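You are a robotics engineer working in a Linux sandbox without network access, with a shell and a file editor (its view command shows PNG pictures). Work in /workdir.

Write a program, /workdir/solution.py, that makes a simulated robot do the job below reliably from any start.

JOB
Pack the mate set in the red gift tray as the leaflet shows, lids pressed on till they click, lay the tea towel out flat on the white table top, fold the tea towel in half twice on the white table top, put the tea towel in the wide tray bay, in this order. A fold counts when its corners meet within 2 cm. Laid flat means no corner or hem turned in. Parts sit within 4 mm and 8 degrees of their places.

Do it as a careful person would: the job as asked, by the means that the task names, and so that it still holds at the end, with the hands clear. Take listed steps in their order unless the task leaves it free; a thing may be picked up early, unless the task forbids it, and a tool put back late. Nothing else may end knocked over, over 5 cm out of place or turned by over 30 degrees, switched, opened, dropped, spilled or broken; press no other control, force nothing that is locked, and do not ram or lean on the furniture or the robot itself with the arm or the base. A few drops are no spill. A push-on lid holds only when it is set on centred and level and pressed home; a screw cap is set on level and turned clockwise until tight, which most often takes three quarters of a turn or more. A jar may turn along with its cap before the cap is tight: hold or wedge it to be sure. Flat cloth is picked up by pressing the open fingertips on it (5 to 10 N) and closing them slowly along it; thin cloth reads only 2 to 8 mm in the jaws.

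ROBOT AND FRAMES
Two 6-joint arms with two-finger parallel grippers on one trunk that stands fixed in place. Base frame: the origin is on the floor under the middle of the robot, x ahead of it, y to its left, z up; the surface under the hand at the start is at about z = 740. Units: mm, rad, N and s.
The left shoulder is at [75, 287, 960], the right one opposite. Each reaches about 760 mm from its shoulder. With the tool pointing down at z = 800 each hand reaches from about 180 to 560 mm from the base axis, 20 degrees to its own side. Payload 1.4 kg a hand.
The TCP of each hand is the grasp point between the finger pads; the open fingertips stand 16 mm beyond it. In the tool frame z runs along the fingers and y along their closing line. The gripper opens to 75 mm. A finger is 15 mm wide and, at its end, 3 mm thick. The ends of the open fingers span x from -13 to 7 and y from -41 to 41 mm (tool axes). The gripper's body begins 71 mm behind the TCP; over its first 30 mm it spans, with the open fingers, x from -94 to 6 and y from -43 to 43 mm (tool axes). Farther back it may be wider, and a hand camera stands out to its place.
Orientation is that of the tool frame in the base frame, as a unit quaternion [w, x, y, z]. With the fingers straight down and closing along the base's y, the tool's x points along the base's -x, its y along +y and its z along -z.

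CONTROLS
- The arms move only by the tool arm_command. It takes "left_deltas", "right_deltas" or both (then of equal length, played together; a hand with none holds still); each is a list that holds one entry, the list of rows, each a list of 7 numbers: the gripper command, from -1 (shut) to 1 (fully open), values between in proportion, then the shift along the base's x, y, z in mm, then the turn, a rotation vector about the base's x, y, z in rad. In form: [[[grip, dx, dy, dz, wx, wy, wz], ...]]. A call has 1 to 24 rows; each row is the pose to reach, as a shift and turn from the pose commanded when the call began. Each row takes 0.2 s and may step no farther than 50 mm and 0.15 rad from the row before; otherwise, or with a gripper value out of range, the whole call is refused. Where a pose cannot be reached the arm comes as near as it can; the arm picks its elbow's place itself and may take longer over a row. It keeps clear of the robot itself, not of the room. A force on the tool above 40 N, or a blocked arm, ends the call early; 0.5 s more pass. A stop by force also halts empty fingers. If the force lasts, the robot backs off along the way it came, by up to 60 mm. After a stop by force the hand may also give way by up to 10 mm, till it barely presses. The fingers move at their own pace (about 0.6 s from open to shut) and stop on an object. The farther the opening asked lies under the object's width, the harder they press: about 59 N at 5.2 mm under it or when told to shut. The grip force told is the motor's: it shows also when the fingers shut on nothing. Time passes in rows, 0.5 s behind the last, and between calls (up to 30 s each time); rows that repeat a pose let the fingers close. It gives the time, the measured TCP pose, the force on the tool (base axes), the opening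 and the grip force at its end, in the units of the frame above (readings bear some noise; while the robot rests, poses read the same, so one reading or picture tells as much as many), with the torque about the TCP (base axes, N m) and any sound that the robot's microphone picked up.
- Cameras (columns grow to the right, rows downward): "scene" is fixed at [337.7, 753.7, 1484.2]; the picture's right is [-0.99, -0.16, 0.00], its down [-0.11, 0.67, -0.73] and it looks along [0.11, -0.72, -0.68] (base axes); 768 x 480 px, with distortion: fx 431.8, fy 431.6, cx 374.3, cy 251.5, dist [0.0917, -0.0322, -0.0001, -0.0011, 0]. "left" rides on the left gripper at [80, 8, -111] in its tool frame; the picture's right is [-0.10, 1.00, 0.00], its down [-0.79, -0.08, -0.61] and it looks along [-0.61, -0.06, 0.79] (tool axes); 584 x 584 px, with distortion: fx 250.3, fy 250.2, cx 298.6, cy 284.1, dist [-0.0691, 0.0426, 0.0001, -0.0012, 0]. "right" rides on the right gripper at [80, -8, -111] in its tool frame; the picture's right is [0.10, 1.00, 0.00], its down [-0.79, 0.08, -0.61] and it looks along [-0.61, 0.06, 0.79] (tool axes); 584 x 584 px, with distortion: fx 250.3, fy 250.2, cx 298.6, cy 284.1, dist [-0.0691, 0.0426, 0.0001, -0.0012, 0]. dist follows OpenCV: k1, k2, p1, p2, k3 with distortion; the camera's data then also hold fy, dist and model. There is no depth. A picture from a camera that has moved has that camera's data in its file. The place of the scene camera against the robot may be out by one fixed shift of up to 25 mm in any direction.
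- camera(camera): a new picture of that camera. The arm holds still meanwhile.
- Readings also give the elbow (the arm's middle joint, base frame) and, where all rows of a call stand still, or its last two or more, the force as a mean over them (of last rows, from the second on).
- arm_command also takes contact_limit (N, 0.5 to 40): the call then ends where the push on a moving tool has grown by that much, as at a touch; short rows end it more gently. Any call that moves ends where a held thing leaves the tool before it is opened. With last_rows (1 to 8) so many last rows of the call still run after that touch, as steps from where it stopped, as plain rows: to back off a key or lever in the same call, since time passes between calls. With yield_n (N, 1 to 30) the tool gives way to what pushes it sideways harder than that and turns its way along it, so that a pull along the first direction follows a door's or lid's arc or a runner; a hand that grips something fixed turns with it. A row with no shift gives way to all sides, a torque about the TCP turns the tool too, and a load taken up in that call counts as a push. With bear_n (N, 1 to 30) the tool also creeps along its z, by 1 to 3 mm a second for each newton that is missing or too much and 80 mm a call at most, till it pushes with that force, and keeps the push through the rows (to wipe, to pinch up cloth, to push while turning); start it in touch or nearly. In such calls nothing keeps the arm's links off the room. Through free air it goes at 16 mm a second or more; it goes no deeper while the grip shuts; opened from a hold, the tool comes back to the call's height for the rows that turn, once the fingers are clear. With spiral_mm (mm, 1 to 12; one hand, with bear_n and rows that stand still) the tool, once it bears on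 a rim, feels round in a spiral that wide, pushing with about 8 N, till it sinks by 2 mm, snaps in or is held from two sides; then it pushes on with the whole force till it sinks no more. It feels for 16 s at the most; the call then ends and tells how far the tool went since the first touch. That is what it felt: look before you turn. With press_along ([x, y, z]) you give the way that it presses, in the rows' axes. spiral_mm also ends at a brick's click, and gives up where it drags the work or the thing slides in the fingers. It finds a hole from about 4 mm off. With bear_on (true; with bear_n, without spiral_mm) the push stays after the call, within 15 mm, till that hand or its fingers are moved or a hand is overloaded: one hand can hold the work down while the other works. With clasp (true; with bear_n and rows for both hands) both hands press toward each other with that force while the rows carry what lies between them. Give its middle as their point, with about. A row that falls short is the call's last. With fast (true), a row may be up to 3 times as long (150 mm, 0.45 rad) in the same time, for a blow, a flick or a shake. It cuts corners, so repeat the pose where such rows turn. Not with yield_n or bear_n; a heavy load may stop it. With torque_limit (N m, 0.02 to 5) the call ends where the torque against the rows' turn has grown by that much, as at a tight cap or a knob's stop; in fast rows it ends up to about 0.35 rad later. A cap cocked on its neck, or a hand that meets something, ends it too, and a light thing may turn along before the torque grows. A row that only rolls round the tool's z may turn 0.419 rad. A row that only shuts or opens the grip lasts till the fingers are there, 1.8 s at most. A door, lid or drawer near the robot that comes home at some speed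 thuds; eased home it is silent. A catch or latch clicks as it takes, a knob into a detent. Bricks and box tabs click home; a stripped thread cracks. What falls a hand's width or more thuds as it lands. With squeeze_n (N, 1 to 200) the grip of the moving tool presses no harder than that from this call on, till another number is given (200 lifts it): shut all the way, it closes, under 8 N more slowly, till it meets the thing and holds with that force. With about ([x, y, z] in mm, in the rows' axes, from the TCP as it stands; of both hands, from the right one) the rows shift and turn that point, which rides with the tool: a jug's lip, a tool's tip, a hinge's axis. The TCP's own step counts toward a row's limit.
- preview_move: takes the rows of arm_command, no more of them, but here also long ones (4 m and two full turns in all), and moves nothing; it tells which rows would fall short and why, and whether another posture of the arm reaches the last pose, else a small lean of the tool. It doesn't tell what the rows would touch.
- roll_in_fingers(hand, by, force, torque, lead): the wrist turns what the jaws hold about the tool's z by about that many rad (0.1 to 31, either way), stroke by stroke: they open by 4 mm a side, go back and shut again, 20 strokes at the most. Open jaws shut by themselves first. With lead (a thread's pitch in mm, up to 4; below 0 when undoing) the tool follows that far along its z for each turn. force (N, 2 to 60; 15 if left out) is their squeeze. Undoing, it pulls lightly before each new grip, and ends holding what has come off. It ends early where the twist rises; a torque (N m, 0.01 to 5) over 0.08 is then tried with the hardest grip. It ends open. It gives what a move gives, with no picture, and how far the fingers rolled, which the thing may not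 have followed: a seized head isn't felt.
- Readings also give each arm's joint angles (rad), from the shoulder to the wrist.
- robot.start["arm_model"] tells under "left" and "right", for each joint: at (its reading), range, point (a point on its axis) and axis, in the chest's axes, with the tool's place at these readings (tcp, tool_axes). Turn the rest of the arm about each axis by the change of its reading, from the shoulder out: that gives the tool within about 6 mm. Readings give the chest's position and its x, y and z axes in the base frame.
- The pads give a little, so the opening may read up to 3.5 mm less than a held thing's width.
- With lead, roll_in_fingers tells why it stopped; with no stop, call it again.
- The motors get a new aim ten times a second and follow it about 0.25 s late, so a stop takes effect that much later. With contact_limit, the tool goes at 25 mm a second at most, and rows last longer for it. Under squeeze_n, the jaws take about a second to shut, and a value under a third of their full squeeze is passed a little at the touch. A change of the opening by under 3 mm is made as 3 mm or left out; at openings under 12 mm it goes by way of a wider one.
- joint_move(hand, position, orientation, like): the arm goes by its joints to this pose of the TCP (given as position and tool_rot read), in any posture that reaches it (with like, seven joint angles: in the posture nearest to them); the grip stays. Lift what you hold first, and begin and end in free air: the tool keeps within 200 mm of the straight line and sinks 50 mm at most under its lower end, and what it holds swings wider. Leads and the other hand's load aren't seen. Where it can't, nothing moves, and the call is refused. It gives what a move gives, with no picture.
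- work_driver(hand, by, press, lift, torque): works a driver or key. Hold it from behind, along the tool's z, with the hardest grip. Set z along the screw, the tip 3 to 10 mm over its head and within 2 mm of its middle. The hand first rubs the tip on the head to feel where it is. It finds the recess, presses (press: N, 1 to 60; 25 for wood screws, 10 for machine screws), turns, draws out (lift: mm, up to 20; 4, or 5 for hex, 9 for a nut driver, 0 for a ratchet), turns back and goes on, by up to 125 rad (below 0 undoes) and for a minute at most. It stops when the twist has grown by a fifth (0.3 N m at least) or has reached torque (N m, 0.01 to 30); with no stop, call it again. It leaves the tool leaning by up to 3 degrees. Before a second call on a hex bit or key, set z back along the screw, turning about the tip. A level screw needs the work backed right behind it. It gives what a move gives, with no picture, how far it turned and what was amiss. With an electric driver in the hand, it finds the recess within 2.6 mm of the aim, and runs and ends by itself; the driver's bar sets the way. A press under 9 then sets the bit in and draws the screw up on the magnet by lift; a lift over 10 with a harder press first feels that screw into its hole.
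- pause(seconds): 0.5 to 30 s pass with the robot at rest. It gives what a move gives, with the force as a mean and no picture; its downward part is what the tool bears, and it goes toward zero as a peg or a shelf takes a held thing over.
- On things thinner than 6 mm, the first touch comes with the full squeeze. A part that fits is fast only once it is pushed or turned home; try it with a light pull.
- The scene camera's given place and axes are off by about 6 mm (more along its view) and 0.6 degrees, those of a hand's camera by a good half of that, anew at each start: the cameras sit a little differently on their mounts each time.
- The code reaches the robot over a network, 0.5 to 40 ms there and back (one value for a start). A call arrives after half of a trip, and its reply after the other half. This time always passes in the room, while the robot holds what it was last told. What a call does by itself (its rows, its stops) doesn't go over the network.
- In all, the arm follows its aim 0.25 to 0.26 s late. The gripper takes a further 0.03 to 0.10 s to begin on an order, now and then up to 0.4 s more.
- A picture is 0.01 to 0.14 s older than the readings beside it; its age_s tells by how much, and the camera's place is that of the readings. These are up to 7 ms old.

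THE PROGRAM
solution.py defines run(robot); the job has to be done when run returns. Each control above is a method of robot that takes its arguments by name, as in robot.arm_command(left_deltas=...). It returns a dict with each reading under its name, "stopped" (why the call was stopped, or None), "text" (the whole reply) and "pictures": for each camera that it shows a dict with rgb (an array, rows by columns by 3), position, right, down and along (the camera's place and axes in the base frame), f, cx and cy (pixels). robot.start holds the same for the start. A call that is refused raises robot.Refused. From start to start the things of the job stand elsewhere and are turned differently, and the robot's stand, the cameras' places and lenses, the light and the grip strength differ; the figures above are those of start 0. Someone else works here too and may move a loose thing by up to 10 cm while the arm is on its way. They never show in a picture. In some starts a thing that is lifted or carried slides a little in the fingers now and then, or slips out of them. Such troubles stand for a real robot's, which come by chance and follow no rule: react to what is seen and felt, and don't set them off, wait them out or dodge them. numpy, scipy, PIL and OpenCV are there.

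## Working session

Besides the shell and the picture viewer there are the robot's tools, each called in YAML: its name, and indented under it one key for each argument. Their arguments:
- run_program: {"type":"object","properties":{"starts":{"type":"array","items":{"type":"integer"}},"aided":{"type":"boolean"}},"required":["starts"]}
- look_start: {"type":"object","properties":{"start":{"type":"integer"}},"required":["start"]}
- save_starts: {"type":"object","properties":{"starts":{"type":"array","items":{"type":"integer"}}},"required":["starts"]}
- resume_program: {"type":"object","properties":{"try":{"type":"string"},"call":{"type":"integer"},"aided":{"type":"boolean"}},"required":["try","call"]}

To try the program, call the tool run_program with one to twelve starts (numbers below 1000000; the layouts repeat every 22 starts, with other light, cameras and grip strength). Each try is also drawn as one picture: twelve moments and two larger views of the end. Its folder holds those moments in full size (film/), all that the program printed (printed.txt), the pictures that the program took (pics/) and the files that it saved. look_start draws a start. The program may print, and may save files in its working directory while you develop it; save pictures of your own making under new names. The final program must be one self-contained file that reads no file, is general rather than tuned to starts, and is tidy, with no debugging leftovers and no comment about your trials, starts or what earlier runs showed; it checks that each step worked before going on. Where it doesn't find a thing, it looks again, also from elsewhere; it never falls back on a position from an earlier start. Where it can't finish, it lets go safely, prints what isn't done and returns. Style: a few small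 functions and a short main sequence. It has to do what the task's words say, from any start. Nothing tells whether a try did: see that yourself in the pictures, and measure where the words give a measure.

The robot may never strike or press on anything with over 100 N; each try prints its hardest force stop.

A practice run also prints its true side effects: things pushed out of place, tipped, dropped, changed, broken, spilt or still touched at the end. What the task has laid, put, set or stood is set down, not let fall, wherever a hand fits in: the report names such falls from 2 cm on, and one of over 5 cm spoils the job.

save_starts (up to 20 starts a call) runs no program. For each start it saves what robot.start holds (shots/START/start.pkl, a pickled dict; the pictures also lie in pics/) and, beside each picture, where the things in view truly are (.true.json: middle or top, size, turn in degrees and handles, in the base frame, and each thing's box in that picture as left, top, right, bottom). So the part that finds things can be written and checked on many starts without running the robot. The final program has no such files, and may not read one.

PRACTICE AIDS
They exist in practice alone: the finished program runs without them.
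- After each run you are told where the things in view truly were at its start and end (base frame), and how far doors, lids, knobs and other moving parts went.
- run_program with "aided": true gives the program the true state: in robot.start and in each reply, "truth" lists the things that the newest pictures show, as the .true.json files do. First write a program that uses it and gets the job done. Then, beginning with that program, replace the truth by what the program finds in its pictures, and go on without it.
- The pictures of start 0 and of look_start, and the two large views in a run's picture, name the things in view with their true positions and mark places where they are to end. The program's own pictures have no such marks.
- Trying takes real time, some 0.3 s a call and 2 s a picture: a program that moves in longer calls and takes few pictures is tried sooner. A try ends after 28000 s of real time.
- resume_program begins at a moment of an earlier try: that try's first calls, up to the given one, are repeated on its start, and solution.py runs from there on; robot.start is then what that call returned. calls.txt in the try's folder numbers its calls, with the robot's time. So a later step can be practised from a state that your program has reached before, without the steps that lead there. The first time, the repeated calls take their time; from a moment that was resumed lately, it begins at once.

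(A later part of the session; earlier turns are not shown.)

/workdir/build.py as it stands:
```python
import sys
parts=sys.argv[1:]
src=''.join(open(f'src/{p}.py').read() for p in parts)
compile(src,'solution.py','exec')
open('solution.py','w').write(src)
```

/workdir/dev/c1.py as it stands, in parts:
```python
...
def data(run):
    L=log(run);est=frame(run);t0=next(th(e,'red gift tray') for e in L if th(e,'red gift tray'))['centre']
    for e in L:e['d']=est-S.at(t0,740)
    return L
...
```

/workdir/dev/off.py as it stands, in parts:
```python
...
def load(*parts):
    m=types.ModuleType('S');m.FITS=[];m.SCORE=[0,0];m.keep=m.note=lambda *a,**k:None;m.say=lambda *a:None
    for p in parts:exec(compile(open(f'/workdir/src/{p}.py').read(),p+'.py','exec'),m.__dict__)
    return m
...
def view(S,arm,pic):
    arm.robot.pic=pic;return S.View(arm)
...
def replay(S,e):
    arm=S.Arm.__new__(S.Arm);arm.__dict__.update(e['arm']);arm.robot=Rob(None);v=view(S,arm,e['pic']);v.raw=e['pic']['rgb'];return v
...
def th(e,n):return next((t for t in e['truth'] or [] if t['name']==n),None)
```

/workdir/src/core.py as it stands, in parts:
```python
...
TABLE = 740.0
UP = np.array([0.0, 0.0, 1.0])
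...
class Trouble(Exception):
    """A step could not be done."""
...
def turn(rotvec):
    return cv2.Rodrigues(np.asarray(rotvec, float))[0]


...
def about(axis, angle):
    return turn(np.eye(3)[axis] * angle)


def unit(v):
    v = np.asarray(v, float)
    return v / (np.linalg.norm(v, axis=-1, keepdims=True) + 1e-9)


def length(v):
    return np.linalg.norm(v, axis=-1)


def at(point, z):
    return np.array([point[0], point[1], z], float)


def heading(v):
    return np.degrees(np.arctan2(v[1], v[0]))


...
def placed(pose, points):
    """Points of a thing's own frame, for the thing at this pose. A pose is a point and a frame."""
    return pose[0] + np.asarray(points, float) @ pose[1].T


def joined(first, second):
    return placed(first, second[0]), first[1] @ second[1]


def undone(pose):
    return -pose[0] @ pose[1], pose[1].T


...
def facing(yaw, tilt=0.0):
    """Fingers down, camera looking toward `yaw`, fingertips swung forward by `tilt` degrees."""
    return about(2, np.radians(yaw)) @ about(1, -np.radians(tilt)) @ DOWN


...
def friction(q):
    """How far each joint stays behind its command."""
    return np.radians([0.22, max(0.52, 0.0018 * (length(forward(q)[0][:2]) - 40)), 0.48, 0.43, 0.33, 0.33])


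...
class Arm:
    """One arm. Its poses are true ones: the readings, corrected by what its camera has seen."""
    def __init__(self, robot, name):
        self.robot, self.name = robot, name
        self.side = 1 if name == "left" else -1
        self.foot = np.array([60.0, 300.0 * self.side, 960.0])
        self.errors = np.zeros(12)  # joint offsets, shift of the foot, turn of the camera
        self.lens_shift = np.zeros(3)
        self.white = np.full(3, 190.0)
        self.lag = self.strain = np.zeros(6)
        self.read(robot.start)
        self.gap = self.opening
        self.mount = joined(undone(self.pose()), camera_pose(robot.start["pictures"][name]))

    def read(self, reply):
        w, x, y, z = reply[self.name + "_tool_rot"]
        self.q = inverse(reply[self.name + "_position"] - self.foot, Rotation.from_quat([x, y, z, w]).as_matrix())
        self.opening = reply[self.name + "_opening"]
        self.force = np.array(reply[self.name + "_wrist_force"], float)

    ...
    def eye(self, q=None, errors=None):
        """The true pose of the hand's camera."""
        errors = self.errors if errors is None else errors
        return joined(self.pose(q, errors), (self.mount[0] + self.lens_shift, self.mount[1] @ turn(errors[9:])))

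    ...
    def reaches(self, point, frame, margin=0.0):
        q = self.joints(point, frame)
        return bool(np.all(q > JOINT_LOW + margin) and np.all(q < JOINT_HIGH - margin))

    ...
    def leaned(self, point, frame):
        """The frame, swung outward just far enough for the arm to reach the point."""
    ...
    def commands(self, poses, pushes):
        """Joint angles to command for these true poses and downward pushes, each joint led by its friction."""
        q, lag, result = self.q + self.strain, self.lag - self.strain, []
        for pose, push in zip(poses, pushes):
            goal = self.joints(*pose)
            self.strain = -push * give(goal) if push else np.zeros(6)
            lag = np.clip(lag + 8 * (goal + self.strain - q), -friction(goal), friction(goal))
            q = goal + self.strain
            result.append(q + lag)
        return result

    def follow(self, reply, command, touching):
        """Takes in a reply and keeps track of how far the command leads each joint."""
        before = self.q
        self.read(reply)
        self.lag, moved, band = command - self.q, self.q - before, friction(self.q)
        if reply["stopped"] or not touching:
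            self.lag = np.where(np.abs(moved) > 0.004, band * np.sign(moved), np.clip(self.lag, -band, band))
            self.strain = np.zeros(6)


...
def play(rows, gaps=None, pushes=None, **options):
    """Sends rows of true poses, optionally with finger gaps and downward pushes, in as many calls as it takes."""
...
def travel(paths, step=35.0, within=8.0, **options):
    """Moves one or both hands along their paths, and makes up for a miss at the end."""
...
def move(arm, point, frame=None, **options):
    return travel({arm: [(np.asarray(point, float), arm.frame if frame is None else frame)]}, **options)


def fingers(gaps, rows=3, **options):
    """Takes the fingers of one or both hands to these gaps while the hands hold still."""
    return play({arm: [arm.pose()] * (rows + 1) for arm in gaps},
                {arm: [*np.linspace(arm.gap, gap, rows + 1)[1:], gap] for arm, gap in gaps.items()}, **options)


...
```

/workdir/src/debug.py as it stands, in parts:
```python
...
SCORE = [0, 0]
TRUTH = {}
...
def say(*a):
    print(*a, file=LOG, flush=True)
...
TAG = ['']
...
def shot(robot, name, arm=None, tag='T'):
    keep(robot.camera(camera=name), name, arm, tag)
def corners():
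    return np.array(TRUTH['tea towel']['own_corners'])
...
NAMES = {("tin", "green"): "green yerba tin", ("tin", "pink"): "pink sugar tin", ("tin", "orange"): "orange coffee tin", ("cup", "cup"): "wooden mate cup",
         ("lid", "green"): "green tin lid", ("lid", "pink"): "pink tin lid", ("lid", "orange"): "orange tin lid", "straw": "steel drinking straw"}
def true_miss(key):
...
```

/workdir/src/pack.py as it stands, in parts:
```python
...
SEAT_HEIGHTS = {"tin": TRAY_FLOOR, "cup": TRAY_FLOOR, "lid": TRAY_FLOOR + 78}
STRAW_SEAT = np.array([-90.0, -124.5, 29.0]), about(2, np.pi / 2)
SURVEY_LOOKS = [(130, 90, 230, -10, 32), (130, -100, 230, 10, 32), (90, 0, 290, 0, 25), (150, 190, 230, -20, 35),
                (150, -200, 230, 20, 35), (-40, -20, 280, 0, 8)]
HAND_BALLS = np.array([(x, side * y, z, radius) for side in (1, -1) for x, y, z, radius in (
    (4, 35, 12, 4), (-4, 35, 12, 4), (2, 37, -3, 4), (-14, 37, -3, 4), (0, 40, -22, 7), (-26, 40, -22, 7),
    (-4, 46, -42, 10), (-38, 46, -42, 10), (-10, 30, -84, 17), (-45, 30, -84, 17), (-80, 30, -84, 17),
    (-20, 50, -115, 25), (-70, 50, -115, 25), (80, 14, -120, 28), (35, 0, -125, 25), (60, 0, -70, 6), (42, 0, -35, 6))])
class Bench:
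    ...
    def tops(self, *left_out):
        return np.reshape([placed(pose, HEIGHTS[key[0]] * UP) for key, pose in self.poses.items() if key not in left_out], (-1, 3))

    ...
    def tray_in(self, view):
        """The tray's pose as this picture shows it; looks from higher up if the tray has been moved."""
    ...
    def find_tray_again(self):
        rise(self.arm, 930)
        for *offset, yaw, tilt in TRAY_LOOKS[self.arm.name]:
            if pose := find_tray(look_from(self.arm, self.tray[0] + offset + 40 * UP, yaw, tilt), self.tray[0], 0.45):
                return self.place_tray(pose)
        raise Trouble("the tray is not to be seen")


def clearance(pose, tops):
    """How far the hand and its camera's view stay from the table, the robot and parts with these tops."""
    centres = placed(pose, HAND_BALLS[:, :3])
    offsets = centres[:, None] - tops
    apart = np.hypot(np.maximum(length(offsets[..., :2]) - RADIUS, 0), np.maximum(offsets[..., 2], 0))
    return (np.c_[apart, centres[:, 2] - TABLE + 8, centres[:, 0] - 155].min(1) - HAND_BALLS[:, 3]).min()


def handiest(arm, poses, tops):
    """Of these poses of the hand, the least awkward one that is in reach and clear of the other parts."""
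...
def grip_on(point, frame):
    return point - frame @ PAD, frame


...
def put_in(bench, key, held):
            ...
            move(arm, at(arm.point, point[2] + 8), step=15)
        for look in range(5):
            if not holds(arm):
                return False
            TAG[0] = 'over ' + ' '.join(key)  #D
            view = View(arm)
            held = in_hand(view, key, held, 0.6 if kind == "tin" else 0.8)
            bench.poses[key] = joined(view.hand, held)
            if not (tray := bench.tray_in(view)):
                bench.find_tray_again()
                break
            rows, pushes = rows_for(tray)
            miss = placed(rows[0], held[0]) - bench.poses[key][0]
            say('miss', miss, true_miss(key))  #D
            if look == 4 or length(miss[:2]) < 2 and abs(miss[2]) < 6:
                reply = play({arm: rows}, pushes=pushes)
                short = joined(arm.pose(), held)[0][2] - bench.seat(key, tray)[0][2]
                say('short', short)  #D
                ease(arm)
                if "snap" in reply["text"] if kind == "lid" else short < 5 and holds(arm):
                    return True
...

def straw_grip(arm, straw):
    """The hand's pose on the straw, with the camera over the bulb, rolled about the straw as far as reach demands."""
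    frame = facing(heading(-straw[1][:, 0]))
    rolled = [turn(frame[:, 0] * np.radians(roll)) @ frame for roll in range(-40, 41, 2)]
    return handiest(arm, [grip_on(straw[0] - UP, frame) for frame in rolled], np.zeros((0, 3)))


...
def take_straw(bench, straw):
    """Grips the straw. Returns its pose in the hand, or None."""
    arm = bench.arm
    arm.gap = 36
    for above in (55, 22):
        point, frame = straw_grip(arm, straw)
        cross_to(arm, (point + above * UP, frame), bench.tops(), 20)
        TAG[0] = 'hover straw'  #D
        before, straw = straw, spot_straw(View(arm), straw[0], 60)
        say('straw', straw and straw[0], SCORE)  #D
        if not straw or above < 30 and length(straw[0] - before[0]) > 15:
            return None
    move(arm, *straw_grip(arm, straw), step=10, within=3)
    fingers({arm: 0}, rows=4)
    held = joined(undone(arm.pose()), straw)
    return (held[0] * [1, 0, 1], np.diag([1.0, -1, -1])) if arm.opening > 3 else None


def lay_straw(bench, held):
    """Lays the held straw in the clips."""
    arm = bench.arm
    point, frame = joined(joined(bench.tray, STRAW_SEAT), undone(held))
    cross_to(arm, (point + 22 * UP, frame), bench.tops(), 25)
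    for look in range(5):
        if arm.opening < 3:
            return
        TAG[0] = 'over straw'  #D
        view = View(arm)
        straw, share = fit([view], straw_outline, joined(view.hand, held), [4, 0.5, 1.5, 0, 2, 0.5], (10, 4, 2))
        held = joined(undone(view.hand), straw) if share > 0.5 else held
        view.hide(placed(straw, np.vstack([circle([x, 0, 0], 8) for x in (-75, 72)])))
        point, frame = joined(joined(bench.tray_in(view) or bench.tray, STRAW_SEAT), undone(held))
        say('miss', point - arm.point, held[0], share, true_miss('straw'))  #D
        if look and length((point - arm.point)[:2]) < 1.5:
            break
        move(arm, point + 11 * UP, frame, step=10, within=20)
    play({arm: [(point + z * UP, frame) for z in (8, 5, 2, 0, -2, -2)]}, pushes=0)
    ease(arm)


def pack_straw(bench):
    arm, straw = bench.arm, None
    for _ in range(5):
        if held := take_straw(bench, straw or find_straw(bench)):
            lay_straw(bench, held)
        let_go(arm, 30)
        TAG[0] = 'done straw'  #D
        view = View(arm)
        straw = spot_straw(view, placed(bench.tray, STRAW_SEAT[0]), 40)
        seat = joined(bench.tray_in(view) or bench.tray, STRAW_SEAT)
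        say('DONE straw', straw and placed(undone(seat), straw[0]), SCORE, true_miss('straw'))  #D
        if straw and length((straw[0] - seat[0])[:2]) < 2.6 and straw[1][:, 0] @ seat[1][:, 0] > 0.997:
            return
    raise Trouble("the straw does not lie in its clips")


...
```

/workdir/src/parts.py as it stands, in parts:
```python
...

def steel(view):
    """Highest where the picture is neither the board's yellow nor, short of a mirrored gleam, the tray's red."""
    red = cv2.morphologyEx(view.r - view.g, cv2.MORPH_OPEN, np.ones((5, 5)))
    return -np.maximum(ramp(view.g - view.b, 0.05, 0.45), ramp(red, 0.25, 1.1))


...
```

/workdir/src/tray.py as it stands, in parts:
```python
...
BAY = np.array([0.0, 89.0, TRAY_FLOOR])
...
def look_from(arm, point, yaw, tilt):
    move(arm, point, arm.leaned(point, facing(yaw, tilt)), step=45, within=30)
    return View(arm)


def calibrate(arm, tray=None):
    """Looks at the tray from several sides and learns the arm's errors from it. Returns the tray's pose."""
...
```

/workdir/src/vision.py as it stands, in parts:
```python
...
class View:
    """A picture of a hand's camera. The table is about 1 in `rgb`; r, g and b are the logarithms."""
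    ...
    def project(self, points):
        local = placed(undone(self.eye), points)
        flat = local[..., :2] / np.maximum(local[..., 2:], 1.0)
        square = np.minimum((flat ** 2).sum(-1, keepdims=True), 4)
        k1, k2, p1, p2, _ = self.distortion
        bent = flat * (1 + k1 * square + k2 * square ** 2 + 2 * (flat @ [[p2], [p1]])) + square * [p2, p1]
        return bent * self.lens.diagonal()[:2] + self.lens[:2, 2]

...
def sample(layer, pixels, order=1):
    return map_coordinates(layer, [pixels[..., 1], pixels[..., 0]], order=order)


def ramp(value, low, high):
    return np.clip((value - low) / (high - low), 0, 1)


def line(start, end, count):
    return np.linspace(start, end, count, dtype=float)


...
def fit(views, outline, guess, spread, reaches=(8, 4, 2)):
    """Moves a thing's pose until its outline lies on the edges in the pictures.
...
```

View /workdir/v/a.png

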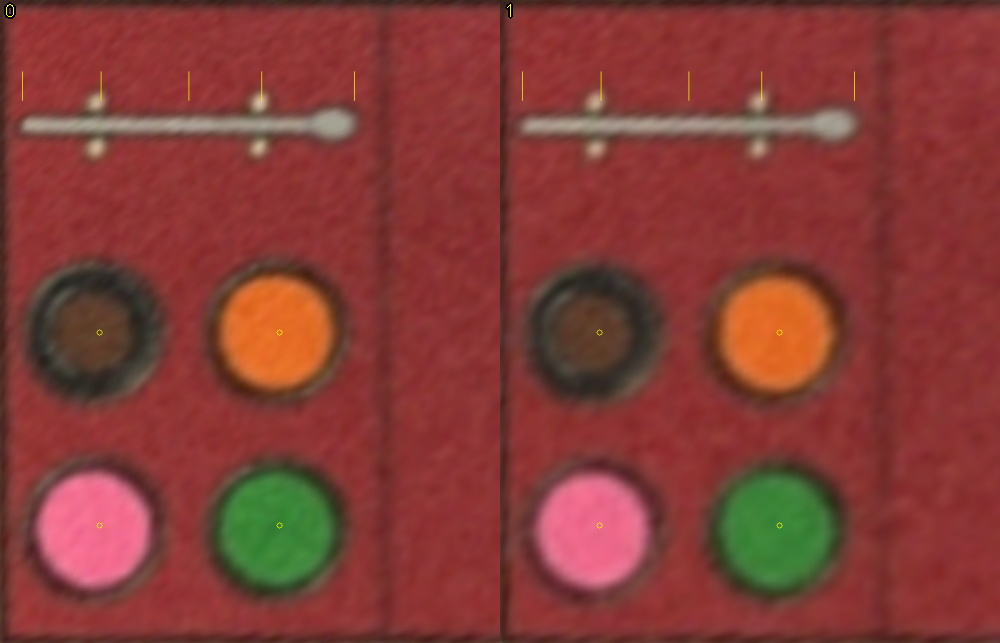

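```bash
cd /workdir; python3 - <<'E'
s=open('src/core.py').read()
s=s.replace('''            result.append(q + lag)
''','''            result.append(q + lag)
        self.lead = lag
''')
s=s.replace('''        before = self.q
        self.read(reply)
        self.lag, moved, band = command - self.q, self.q - before, friction(self.q)
        if reply["stopped"] or not touching:
            self.lag = np.where(np.abs(moved) > 0.004, band * np.sign(moved), np.clip(self.lag, -band, band))
''','''        self.read(reply)
        self.lag, band = command - self.q, friction(self.q)
        if reply["stopped"] or not touching:
            self.lag = np.where(np.abs(self.lead) > 0.95 * band, self.lead, np.clip(self.lag, -band, band))
''')
s=s.replace("self.lag = self.strain = np.zeros(6)","self.lag = self.lead = self.strain = np.zeros(6)")
open('src/core.py','w').write(s)
s=open('src/parts.py').read()
s=s[:s.index("def steel(view)")]+'''def grounds(view):
    """How much each pixel looks like the board, and like the tray rather than its red gleam on steel."""
    red = cv2.morphologyEx(view.r - view.g, cv2.MORPH_OPEN, np.ones((5, 5)))
    return ramp(view.g - view.b, 0.05, 0.45), ramp(red, 0.25, 1.1)


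def straw_outline(view, eye):
    """The straw lies along its x, with the bulb at the positive end."""
    across, layer = unit(np.cross(eye, [1, 0, 0])) * np.sign(eye[2]), -np.maximum(*grounds(view))
    angles = np.radians(np.linspace(-125, 125, 22))[:, None]
    bulb = [66.5, 0, 0] + 11 * np.cos(angles) * [1, 0, 0] + 6.7 * np.sin(angles) * across
    return [(line([-74, 0, 0], [52, 0, 0], 24)[::side] - side * 3.6 * across, layer) for side in (1, -1)] + [(bulb, layer)]


def spot_straw(view, near, reach):
    """The pose of the straw if it lies within reach of a point and at about that height, or None."""
    steps = np.arange(-reach - 100, reach + 101, 2.0)
    spots = np.stack(np.meshgrid(steps, steps, [0], indexing="ij"), -1)[:, :, 0]
    layers = [np.float32(sample((0.4 - layer) * view.free, view.project(near + spots))) for layer in grounds(view)]
    inner, best = spots[reach // 2:-(reach // 2), reach // 2:-(reach // 2)], []
    for yaw in np.radians(np.arange(0, 360, 3)):
        x, y = np.moveaxis((inner @ about(2, yaw))[..., :2], 2, 0)
        beyond = np.minimum(np.hypot(np.maximum(np.abs(x) - 74, 0), y) - 3.5, np.hypot(np.maximum(np.abs(x - 66) - 4, 0), y) - 7)
        inside, *sides = (np.float32(mask / mask.sum()) for mask in (beyond < 0, *((np.abs(beyond - 5) < 3) & (side * y > 0) for side in (1, -1))))
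        for layer in layers:
            score = np.minimum(*(cv2.matchTemplate(layer, inside - side, cv2.TM_CCORR) for side in sides))
            best.append((score.max(), yaw, steps[50 + np.array(np.unravel_index(score.argmax(), score.shape))]))
    best.sort(key=lambda entry: -entry[0])
    guesses = [(near + at(shift, 0), about(2, yaw + flip)) for _, yaw, shift in best[:2] for flip in (0, np.pi)]
    pose, share = max((fit([view], straw_outline, guess, [6, 6, 0.3, 0, 0.3, 4], (8, 4, 2)) for guess in guesses),
                      key=lambda found: found[1])
    SCORE[:] = round(float(best[0][0]), 2), round(float(share), 2)  #D
    return pose if share > 0.3 and best[0][0] > 0.25 else None
'''
open('src/parts.py','w').write(s)
s=open('src/pack.py').read()
s=s.replace("-124.5, 29.0","-122.6, 29.0").replace("straw) if share > 0.5 else held","straw) if share > 0.3 else held")
s=s.replace("    return (np.c_[apart, centres[:, 2] - TABLE + 8, centres[:, 0] - 155].min(1) - HAND_BALLS[:, 3]).min()",
"    plate = length(np.maximum(np.c_[centres[:, 0] - 145, np.abs(centres[:, 1]) - 475, 835 - centres[:, 2]], 0))\n    return (np.c_[apart, centres[:, 2] - TABLE + 8, plate].min(1) - HAND_BALLS[:, 3]).min()")
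s=s.replace('''def straw_grip(arm, straw):
    """The hand's pose on the straw, with the camera over the bulb, rolled about the straw as far as reach demands."""
    frame = facing(heading(-straw[1][:, 0]))
    rolled = [turn(frame[:, 0] * np.radians(roll)) @ frame for roll in range(-40, 41, 2)]
    return handiest(arm, [grip_on(straw[0] - UP, frame) for frame in rolled], np.zeros((0, 3)))
''','''def rolled(bench, straw, held):
    """The handiest pose of the hand that holds the straw so; the straw may roll about its own axis."""
    poses = [joined((straw[0], straw[1] @ about(0, np.radians(roll))), undone(held)) for roll in range(-40, 41, 2)]
    return handiest(bench.arm, poses, bench.tops())
''')
s=s.replace("point, frame = straw_grip(arm, straw)","point, frame = rolled(bench, straw, STRAW_GRIP)").replace("move(arm, *straw_grip(arm, straw),","move(arm, *rolled(bench, straw, STRAW_GRIP),")
s=s.replace("(held[0] * [1, 0, 1], np.diag([1.0, -1, -1]))","(held[0] * [1, 0, 1], STRAW_GRIP[1])")
s=s.replace("SURVEY_LOOKS = ","STRAW_GRIP = np.array([-3.0, 0, 8]), np.diag([1.0, -1, -1])\nSURVEY_LOOKS = ",1)
s=s.replace("point, frame = joined(joined(bench.tray, STRAW_SEAT), undone(held))","point, frame = rolled(bench, joined(bench.tray, STRAW_SEAT), held)")
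s=s.replace("""        point, frame = joined(joined(bench.tray_in(view) or bench.tray, STRAW_SEAT), undone(held))
""","""        if not (tray := bench.tray_in(view)):
            bench.find_tray_again()
            return lay_straw(bench, held)
        point, frame = rolled(bench, joined(tray, STRAW_SEAT), held)
""")
open('src/pack.py','w').write(s)
E
cat > dev/s3.py <<'E'
from c1 import *
S=load('core','vision','tray','parts')
np.set_printoptions(precision=1)
for s in(0,3,7,12):
    print()
    for e in data(f'011_start{s}')[4:]:
        tag=e['tag'];t=th(e,'steel drinking straw')
        if not(tag=='survey' or tag in('hover straw','done straw','done cup cup')) or not t:continue
        v=replay(S,e);c=t['centre']+e['d'];far=tag!='hover straw' and (tag!='done straw' or c[0]>400)
        p=S.spot_straw(v,np.array([440,-400,770.]) if far else c+[10,10,0],300 if far else 60)
        print(tag[:4],p and (p[0]-c)[:2],p and round(S.heading(p[1][:,0])),*S.SCORE,end=' | ')
E
cd dev; time python3 s3.py
```

```text
surv [1.  1.9] 89 0.35 0.71 | done None None 0.34 0.3 | done [3.4 2.5] 90 0.44 0.79 | hove [0.2 0.8] 89 0.49 0.78 | hove [-1.  -1.1] 89 0.47 0.7 | done [-4.7 -2.2] 89 0.53 0.74 | 
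surv [1.8 3.9] 90 0.33 0.71 | done None None 0.26 0.3 | done [6.7 1.2] 91 0.36 0.71 | done [ 6.5 -1.2] 91 0.41 0.79 | hove [-3.2  2.8] 90 0.49 0.87 | done [-1.5  2.3] 90 0.52 0.84 | done [ 6.6 -0.3] 91 0.33 0.81 | done [6.5 0.2] 91 0.38 0.86 | hove [-3.1 -3.4] 90 0.37 0.7 | done [-2.6 -3.4] 90 0.4 0.8 | done [ 5.8 -2.6] 91 0.38 0.77 | hove [-3.5  3.6] 90 0.4 0.89 | done [-3.  2.] 90 0.42 0.9 | done [ 7.3 -2.5] 91 0.36 0.71 | done [6.5 0.5] 91 0.39 0.83 | hove [-3.8  0.5] 90 0.48 0.85 | done [-2.9  0.4] 90 0.53 0.86 | done [ 6.9 -1.7] 91 0.34 0.73 | done [ 6.5 -0.3] 91 0.4 0.8 | hove None None 0.17 0.5 | done None None 0.24 0.7 | 
surv [5.8 4.5] 90 0.38 0.7 | done None None 0.24 0.26 | done [5.7 1.5] 92 0.54 0.76 | hove [0.2 0. ] 91 0.5 0.73 | hove [0.1 0.2] 91 0.49 0.76 | done [-1.  -4.3] 91 0.59 0.57 | hove [-1.6 -3.4] 91 0.6 0.66 | hove [-0.7 -3.6] 91 0.59 0.56 | done [-1.8 -4.1] 91 0.61 0.51 | hove [-2.  -4.3] 91 0.63 0.53 | hove [-1.3 -4.2] 91 0.6 0.59 | done [-2.3 -6.8] -89 0.58 0.54 | done None None 0.0 0.0 | 
surv [-1.4  1.5] 89 0.35 0.71 | done [-216.4   64.2] -114 0.33 0.31 | done [3.2 1.9] 90 0.5 0.74 | hove [-0.9 -1.1] 90 0.5 0.84 | hove [-0.4 -0.7] 90 0.52 0.81 | done [-2.3 -4.1] 89 0.57 0.79 | 
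real	0m32.591s
user	0m32.157s
sys	0m0.588s
```

```bash
cd /workdir; python3 - <<'E'
s=open('src/parts.py').read()
s=s.replace('''    guesses = [(near + at(shift, 0), about(2, yaw + flip)) for _, yaw, shift in best[:2] for flip in (0, np.pi)]
    pose, share = max((fit([view], straw_outline, guess, [6, 6, 0.3, 0, 0.3, 4], (8, 4, 2)) for guess in guesses),
                      key=lambda found: found[1])
''','''    fits = [(*fit([view], straw_outline, (near + at(shift, 0), about(2, yaw + flip * np.pi)), [6, 6, 0.3, 0, 0.3, 4]), flip)
            for _, yaw, shift in best[:2] for flip in (0, 1)]
    pose, share, _ = max(fits, key=lambda found: found[1] - 0.1 * found[2])
''').replace("share > 0.3 and best[0][0] > 0.25","share > (0.3 if reach < 100 else 0.5) and best[0][0] > 0.25")
open('src/parts.py','w').write(s)
E
cat > src/hands.py <<'E'


# ---------------------------------------------------------------- handling cloth

TOWEL = np.array([460.0, 345.0])


def tip_at(point, frame):
    """The hand's pose with its fingertips at this point."""
    return point - frame @ [7 * np.clip(-12 * frame[2, 0], -1, 1), 0, 16], frame


def tips(arm):
    return 2 * arm.point - tip_at(arm.point, arm.frame)[0]


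def upright(arm, points, yaw, least=0):
    """The steepest frame with level fingertips and this yaw in which the hand reaches all these points."""
    for tilt in range(least, 66, 3):
        if all(arm.reaches(*tip_at(at(point, TABLE + z), facing(yaw, tilt)), 0.04) for point in points for z in (0, 60)):
            return facing(yaw, tilt)
    raise Trouble(f"the {arm.name} hand cannot reach the towel")


def sweep(paths, frames, step=30.0, within=12.0):
    """Takes the fingertips along these points; the hands lean away from the given frames only as reach demands."""
    def pose(arm, point):
        return tip_at(point, arm.leaned(point + 12 * UP, frames[arm]))

    return travel({arm: [pose(arm, np.array(point, float)) for point in points] for arm, points in paths.items()}, step, within)


def pinch(spots, gap=36, push=7.0):
    """Presses the open fingertips on the cloth, closes them along it and lifts a little. Tells which hands hold it."""
    for arm in spots:
        arm.gap = gap
    frames = {arm: frame for arm, (_, frame) in spots.items()}
    height = TABLE + 100
    sweep({arm: [at(tips(arm), max(height, tips(arm)[2])), at(point, height), at(point, TABLE + 25)]
           for arm, (point, _) in spots.items()}, frames, 40, 4)
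    heights = [16, 8, 2] + [0] * 16 + [6, 14]
    pushes = np.r_[0, 0, 0, 0.3, 0.7, [1] * 12, 0.5, 0, 0, 0] * push
    gaps = np.r_[[gap] * 6, np.linspace(gap, 0, 8), [0] * 7]
    play({arm: [tip_at(at(point, TABLE + z), frame) for z in heights] for arm, (point, frame) in spots.items()},
         {arm: gaps for arm in spots}, pushes)
    return [arm for arm in spots if arm.opening > 0.7]


def release(arms, gap=30):
    fingers({arm: gap for arm in arms})
    travel({arm: [(arm.point + 70 * UP, arm.leaned(arm.point + 70 * UP, arm.frame))] for arm in arms}, 20, 30)
E
cat > src/x5.py <<'E'


def main(robot):
    L, R = Arm(robot, 'left'), Arm(robot, 'right')
    TAG[0] = 'cal'
    tray = calibrate(R)
    move(R, [330, -580, 1000], facing(-30, 10))
    calibrate(L, tray)
    ct = np.array(TRUTH['red gift tray']['centre'], float); d = tray[0] - at(ct, TABLE)
    C = lambda: corners() + d
    def S(tag): shot(robot, 'scene', None, tag)
    def V(a, tag): TAG[0] = 'T ' + tag; return View(a)
    def look(tag, both=True):
        sweep({L: [[380, y0 + 350, 1000]], R: [[380, y0 + 30, 1000]]}, {L: facing(-15), R: facing(30)}, 45, 40)
        V(L, tag); V(R, tag); S(tag)
    y0 = tray[0][1] + 212 + 50; x0 = tray[0][0] - 110
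    TAG[0] = 'T start'
    look_from(L, np.array([420, 200, 980.]), 0, 0); look_from(L, np.array([360, 170, 960.]), -80, 0); S('start')
    move(L, [400, 420, 950], facing(0, 10), step=45, within=40)
    c = C(); u = unit(c[1] - c[3]); p3 = c[3] + 18 * u
    FR = upright(R, [p3], 75)
    move(R, [380, -150, 950], facing(40, 5), step=45, within=40)
    pinch({R: (p3, FR)}); V(R, 'pinched')
    sweep({R: [at(p3, 790), [330, y0 - 20, 800]]}, {R: facing(50)}); S('drag')
    c = C(); p1 = c[1] - 18 * u; FL = upright(L, [p1], heading(u))
    pinch({L: (p1, FL)}); V(L, 'pinched')
    Y = {L: facing(20), R: facing(50)}
    sweep({L: [[450, y0 + 350, 900], [420, y0 + 510, 1060]], R: [[380, y0 - 20, 900], [420, y0 - 20, 1060]]}, Y); S('diag up')
    sweep({L: [[x0 + 330, y0 + 510, 1030]], R: [[x0 + 330, y0 - 20, 1030]]}, Y)
    way = [(x0 + 260, 930), (x0 + 160, 830), (x0 + 50, 760)]
    sweep({L: [[x, y0 + 510, z] for x, z in way], R: [[x, y0 - 20, z] for x, z in way]}, {L: facing(50), R: facing(50)}, 25); S('diag down')
    release([R]); TAG[0] = 'T tips'; look_from(R, np.array([x0 + 230, y0 + 150, 980]), 45, 0); S('tips')
    c = C(); u = unit(c[0] - (c[1] + c[3]) / 2); p0 = c[0] - 22 * u
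    pinch({R: (p0, upright(R, [p0], 45))}); V(R, 'pinched')
    W = 430; yr, yl = y0 + 15, y0 + 15 + W
    Y = {L: facing(20), R: facing(45)}
    sweep({L: [[330, yl + 50, 900], [420, yl, 1115]], R: [at(p0 - [30, 40, 0], 900), [420, yr, 1115]]}, Y); S('edge up')
    sweep({L: [[x0 + 335, yl, 1095]], R: [[x0 + 335, yr, 1095]]}, Y)
    way = [(x0 + 265, 980), (x0 + 140, 840), (x0 + 45, 765), (x0 + 20, 750)]
    sweep({L: [[x, yl, z] for x, z in way], R: [[x, yr, z] for x, z in way]}, {L: facing(70), R: facing(70)}, 25); S('edge down')
    release([L, R]); look('flat')
    c = C(); near = sorted(np.argsort(c[:, 0])[:2], key=lambda i: -c[i, 1]); far = sorted(np.argsort(c[:, 0])[2:], key=lambda i: -c[i, 1])
    ex = unit(at(c[far].mean(0) - c[near].mean(0), 0)); ey = np.cross(UP, ex)
    variant = int(ct[1] // 50) % 2; inset = (8, 20)[variant]; say('variant', variant)
    P = {a: c[i] + inset * ex - s * 14 * ey for a, i, s in ((L, near[0], 1), (R, near[1], -1))}
    G = {a: c[i] - inset * ex - s * 14 * ey for a, i, s in ((L, far[0], 1), (R, far[1], -1))}
    F = {L: upright(L, [P[L]], heading(ex) + 90 if P[L][1] > 310 else heading(ex) - 90), R: upright(R, [P[R]], heading(ex) + 90)}
    pinch({a: (P[a], F[a]) for a in P}); V(L, 'pinched'); V(R, 'pinched')
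    arc = [(.08, 50), (.25, 105), (.5, 130), (.75, 95), (.93, 40), (1, 10)]
    sweep({a: [at(P[a] + (G[a] - P[a]) * s, TABLE + z) for s, z in arc] for a in P}, F, 20, 4); S('fold1 held'); V(R, 'fold1 held')
    release([L, R]); look('fold1')
    c = C(); a_l, a_r = (c[near[0]] + c[far[0]]) / 2, (c[near[1]] + c[far[1]]) / 2
    p = a_l - 84 * ex - (5, 16)[variant] * ey; g = a_r - 84 * ex + (5, 16)[variant] * ey
    move(R, [350, -350, 980], facing(10, 5), step=45, within=40)
    FL = upright(L, [p, g], heading(ex))
    pinch({L: (p, FL)}, gap=44); V(L, 'pinched')
    arc = [(.08, 60), (.25, 130), (.5, 160), (.75, 115), (.93, 45), (1, 14)]
    sweep({L: [at(p + (g - p) * s, TABLE + z) for s, z in arc]}, {L: FL}, 20, 4); S('fold2 held')
    release([L]); look('fold2')
    move(L, [380, 430, 980], facing(0, 5), step=45, within=40)
    p = (p + g) / 2 - (10, 22)[variant] * ey; FR = upright(R, [p], heading(ex))
    pinch({R: (p, FR)}, gap=50); V(R, 'pinched')
    bay = placed(tray, BAY)
    sweep({R: [at(p - 60 * ey, 860), at(p - 120 * ey, 1010)]}, {R: FR}, 25); S('carry')
    FB = facing(90)
    sweep({R: [at(bay + [110, 0, 0], 1000), at(bay + [100, 0, 0], 960), at(bay, 840), at(bay - [95, 0, 0], 765)]}, {R: FB}, 25); S('bay held')
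    release([R]); TAG[0] = 'T bay'; look_from(R, bay + [40, 0, 230], 0, 0); S('bay')
E
python3 build.py core vision tray hands debug x5
```

```text
(no output)
```

run_program:
  starts: [0,3,7,6]
  aided: true

```text
start 0: the program ran to its end; ended at 210 s after 100 calls; force stops 0; side effects: none; picture: runs/012_start0/film.png
truly, at the start (base frame, mm): green yerba tin middle [650.0, -295.0, 789.0], turned -90.0 degrees; pink sugar tin middle [650.0, -375.0, 789.0], turned -90.0 degrees; orange coffee tin middle [650.0, -215.0, 789.0], turned -90.0 degrees; wooden mate cup middle [675.0, -500.0, 785.0], turned 43.0 degrees; steel drinking straw middle [567.0, -509.0, 770.0], turned -90.0 degrees; green tin lid middle [568.0, -215.0, 754.0], turned -90.0 degrees; pink tin lid middle [568.0, -295.0, 754.0], turned -90.0 degrees; orange tin lid middle [568.0, -375.0, 754.0], turned -90.0 degrees; tea towel middle [382.0, 142.0, 766.0], its own corners [[357.0, 121.0, 741.0], [512.0, 183.0, 741.0], [450.0, 93.0, 749.0], [258.0, 61.0, 741.0]], 17% lying open; white table top top [570.0, -90.0, 740.0], turned -90.0 degrees; wide tray bay top [360.0, -301.0, 745.0], turned -90.0 degrees; red gift tray middle [360.0, -390.0, 757.0], turned -90.0 degrees; mate set board middle [610.0, -390.0, 758.0], turned -90.0 degrees
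truly, at the end (base frame, mm): green yerba tin middle [650.0, -295.0, 789.0], turned -90.0 degrees; pink sugar tin middle [650.0, -375.0, 789.0], turned -90.0 degrees; orange coffee tin middle [650.0, -215.0, 789.0], turned -90.0 degrees; wooden mate cup middle [675.0, -500.0, 785.0], turned 43.0 degrees; steel drinking straw middle [567.0, -509.0, 770.0], turned -90.0 degrees; green tin lid middle [568.0, -215.0, 754.0], turned -90.0 degrees; pink tin lid middle [568.0, -295.0, 754.0], turned -90.0 degrees; orange tin lid middle [568.0, -375.0, 754.0], turned -90.0 degrees; tea towel middle [356.0, -303.0, 761.0], its own corners [[477.0, -289.0, 766.0], [482.0, -330.0, 761.0], [242.0, -295.0, 749.0], [446.0, -278.0, 746.0]], 20% lying open; white table top top [570.0, -90.0, 740.0], turned -90.0 degrees; wide tray bay top [360.0, -301.0, 745.0], turned -90.0 degrees; red gift tray middle [360.0, -390.0, 757.0], turned -90.0 degrees; mate set board middle [610.0, -390.0, 758.0], turned -90.0 degrees

start 3: the program ran to its end; ended at 175 s after 91 calls; force stops 0; side effects: mate towel is still touched; picture: runs/012_start3/film.png
truly, at the start (base frame, mm): green yerba tin middle [656.0, -364.0, 787.0], turned 65.0 degrees; pink sugar tin middle [577.0, -576.0, 789.0], turned 74.0 degrees; orange coffee tin middle [618.0, -161.0, 787.0], turned 132.0 degrees; wooden mate cup middle [600.0, -465.0, 785.0], turned -90.0 degrees; steel drinking straw middle [517.0, -510.0, 770.0], turned -90.0 degrees; green tin lid middle [518.0, -215.0, 754.0], turned -90.0 degrees; pink tin lid middle [518.0, -295.0, 754.0], turned -90.0 degrees; orange tin lid middle [518.0, -375.0, 754.0], turned -90.0 degrees; tea towel middle [360.0, 95.0,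 769.0], its own corners [[335.0, 73.0, 741.0], [496.0, 90.0, 741.0], [413.0, 27.0, 782.0], [222.0, 47.0, 741.0]], 17% lying open; white table top top [520.0, -90.0, 740.0], turned -90.0 degrees; wide tray bay top [310.0, -301.0, 745.0], turned -90.0 degrees; red gift tray middle [310.0, -390.0, 757.0], turned -90.0 degrees; mate set board middle [560.0, -390.0, 758.0], turned -90.0 degrees
truly, at the end (base frame, mm): green yerba tin middle [656.0, -364.0, 787.0], turned 65.0 degrees; pink sugar tin middle [577.0, -576.0, 789.0], turned 74.0 degrees; orange coffee tin middle [618.0, -161.0, 787.0], turned 132.0 degrees; wooden mate cup middle [600.0, -465.0, 785.0], turned -90.0 degrees; steel drinking straw middle [517.0, -510.0, 770.0], turned -90.0 degrees; green tin lid middle [518.0, -215.0, 754.0], turned -90.0 degrees; pink tin lid middle [518.0, -295.0, 754.0], turned -90.0 degrees; orange tin lid middle [518.0, -375.0, 754.0], turned -90.0 degrees; tea towel middle [324.0, -172.0, 974.0], its own corners [[410.0, -186.0, 901.0], [363.0, -185.0, 1034.0], [384.0, -207.0, 920.0], [364.0, -123.0, 877.0]], 10% lying open; white table top top [520.0, -90.0, 740.0], turned -90.0 degrees; wide tray bay top [310.0, -301.0, 745.0], turned -90.0 degrees; red gift tray middle [310.0, -390.0, 757.0], turned -90.0 degrees; mate set board middle [560.0, -390.0, 758.0], turned -90.0 degrees
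 leaned
    raise Trouble(f"the {self.name} hand cannot reach {np.round(point)}")
<run_path>.Trouble: the right hand cannot reach [ 273. -303.  826.]

start 7: the program ran to its end; ended at 184 s after 103 calls; force stops 0; side effects: none; picture: runs/012_start7/film.png
truly, at the start (base frame, mm): green yerba tin middle [653.0, -193.0, 787.0], turned 25.0 degrees; pink sugar tin middle [600.0, -275.0, 789.0], turned -90.0 degrees; orange coffee tin middle [618.0, -63.0, 787.0], turned 147.0 degrees; wooden mate cup middle [575.0, -405.0, 785.0], turned 17.0 degrees; steel drinking straw middle [517.0, -410.0, 770.0], turned -90.0 degrees; green tin lid middle [518.0, -115.0, 754.0], turned -90.0 degrees; pink tin lid middle [518.0, -195.0, 754.0], turned -90.0 degrees; orange tin lid middle [518.0, -275.0, 754.0], turned -90.0 degrees; tea towel middle [388.0, 191.0, 763.0], its own corners [[368.0, 174.0, 741.0], [525.0, 175.0, 741.0], [434.0, 114.0, 749.0], [222.0, 211.0, 742.0]], 19% lying open; white table top top [520.0, 10.0, 740.0], turned -90.0 degrees; wide tray bay top [310.0, -201.0, 745.0], turned -90.0 degrees; red gift tray middle [310.0, -290.0, 757.0], turned -90.0 degrees; mate set board middle [560.0, -290.0, 758.0], turned -90.0 degrees
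truly, at the end (base frame, mm): green yerba tin middle [653.0, -193.0, 787.0], turned 25.0 degrees; pink sugar tin middle [600.0, -275.0, 789.0], turned -90.0 degrees; orange coffee tin middle [618.0, -63.0, 787.0], turned 147.0 degrees; wooden mate cup middle [575.0, -405.0, 785.0], turned 17.0 degrees; steel drinking straw middle [517.0, -410.0, 770.0], turned -90.0 degrees; green tin lid middle [518.0, -115.0, 754.0], turned -90.0 degrees; pink tin lid middle [518.0, -195.0, 754.0], turned -90.0 degrees; orange tin lid middle [518.0, -275.0, 754.0], turned -90.0 degrees; tea towel middle [343.0, -145.0, 770.0], its own corners [[337.0, -61.0, 773.0], [485.0, -12.0, 741.0], [498.0, -138.0, 755.0], [290.0, -227.0, 771.0]], 25% lying open; white table top top [520.0, 10.0, 740.0], turned -90.0 degrees; wide tray bay top [310.0, -201.0, 745.0], turned -90.0 degrees; red gift tray middle [310.0, -290.0, 757.0], turned -90.0 degrees; mate set board middle [560.0, -290.0, 758.0], turned -90.0 degrees

start 6: the program ran to its end; ended at 177 s after 91 calls; force stops 0; side effects: none; picture: runs/012_start6/film.png
truly, at the start (base frame, mm): green yerba tin middle [600.0, -245.0, 789.0], turned -90.0 degrees; pink sugar tin middle [632.0, -364.0, 789.0], turned 147.0 degrees; orange coffee tin middle [600.0, -165.0, 789.0], turned -90.0 degrees; wooden mate cup middle [637.0, -480.0, 785.0], turned -118.0 degrees; steel drinking straw middle [518.0, -459.0, 770.0], turned -90.0 degrees; green tin lid middle [518.0, -165.0, 754.0], turned -90.0 degrees; pink tin lid middle [518.0, -245.0, 754.0], turned -90.0 degrees; orange tin lid middle [518.0, -325.0, 754.0], turned -90.0 degrees; tea towel middle [408.0, 182.0, 765.0], its own corners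 [[392.0, 166.0, 741.0], [545.0, 198.0, 741.0], [468.0, 118.0, 756.0], [273.0, 133.0, 741.0]], 18% lying open; white table top top [520.0, -40.0, 740.0], turned -90.0 degrees; wide tray bay top [310.0, -251.0, 745.0], turned -90.0 degrees; red gift tray middle [310.0, -340.0, 757.0], turned -90.0 degrees; mate set board middle [560.0, -340.0, 758.0], turned -90.0 degrees
truly, at the end (base frame, mm): green yerba tin middle [600.0, -245.0, 789.0], turned -90.0 degrees; pink sugar tin middle [632.0, -364.0, 789.0], turned 147.0 degrees; orange coffee tin middle [600.0, -165.0, 789.0], turned -90.0 degrees; wooden mate cup middle [637.0, -480.0, 785.0], turned -118.0 degrees; steel drinking straw middle [518.0, -459.0, 770.0], turned -90.0 degrees; green tin lid middle [518.0, -165.0, 754.0], turned -90.0 degrees; pink tin lid middle [518.0, -245.0, 754.0], turned -90.0 degrees; orange tin lid middle [518.0, -325.0, 754.0], turned -90.0 degrees; tea towel middle [418.0, 318.0, 752.0], its own corners [[552.0, 179.0, 741.0], [476.0, 269.0, 757.0], [496.0, 263.0, 743.0], [370.0, 283.0, 744.0]], 27% lying open; white table top top [520.0, -40.0, 740.0], turned -90.0 degrees; wide tray bay top [313.0, -255.0, 745.0], turned -90.0 degrees; red gift tray middle [312.0, -344.0, 757.0], turned -90.0 degrees; mate set board middle [560.0, -340.0, 758.0], turned -90.0 degrees
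.py", line 560, in upright
    raise Trouble(f"the {arm.name} hand cannot reach the towel")
<run_path>.Trouble: the right hand cannot reach the towel
```

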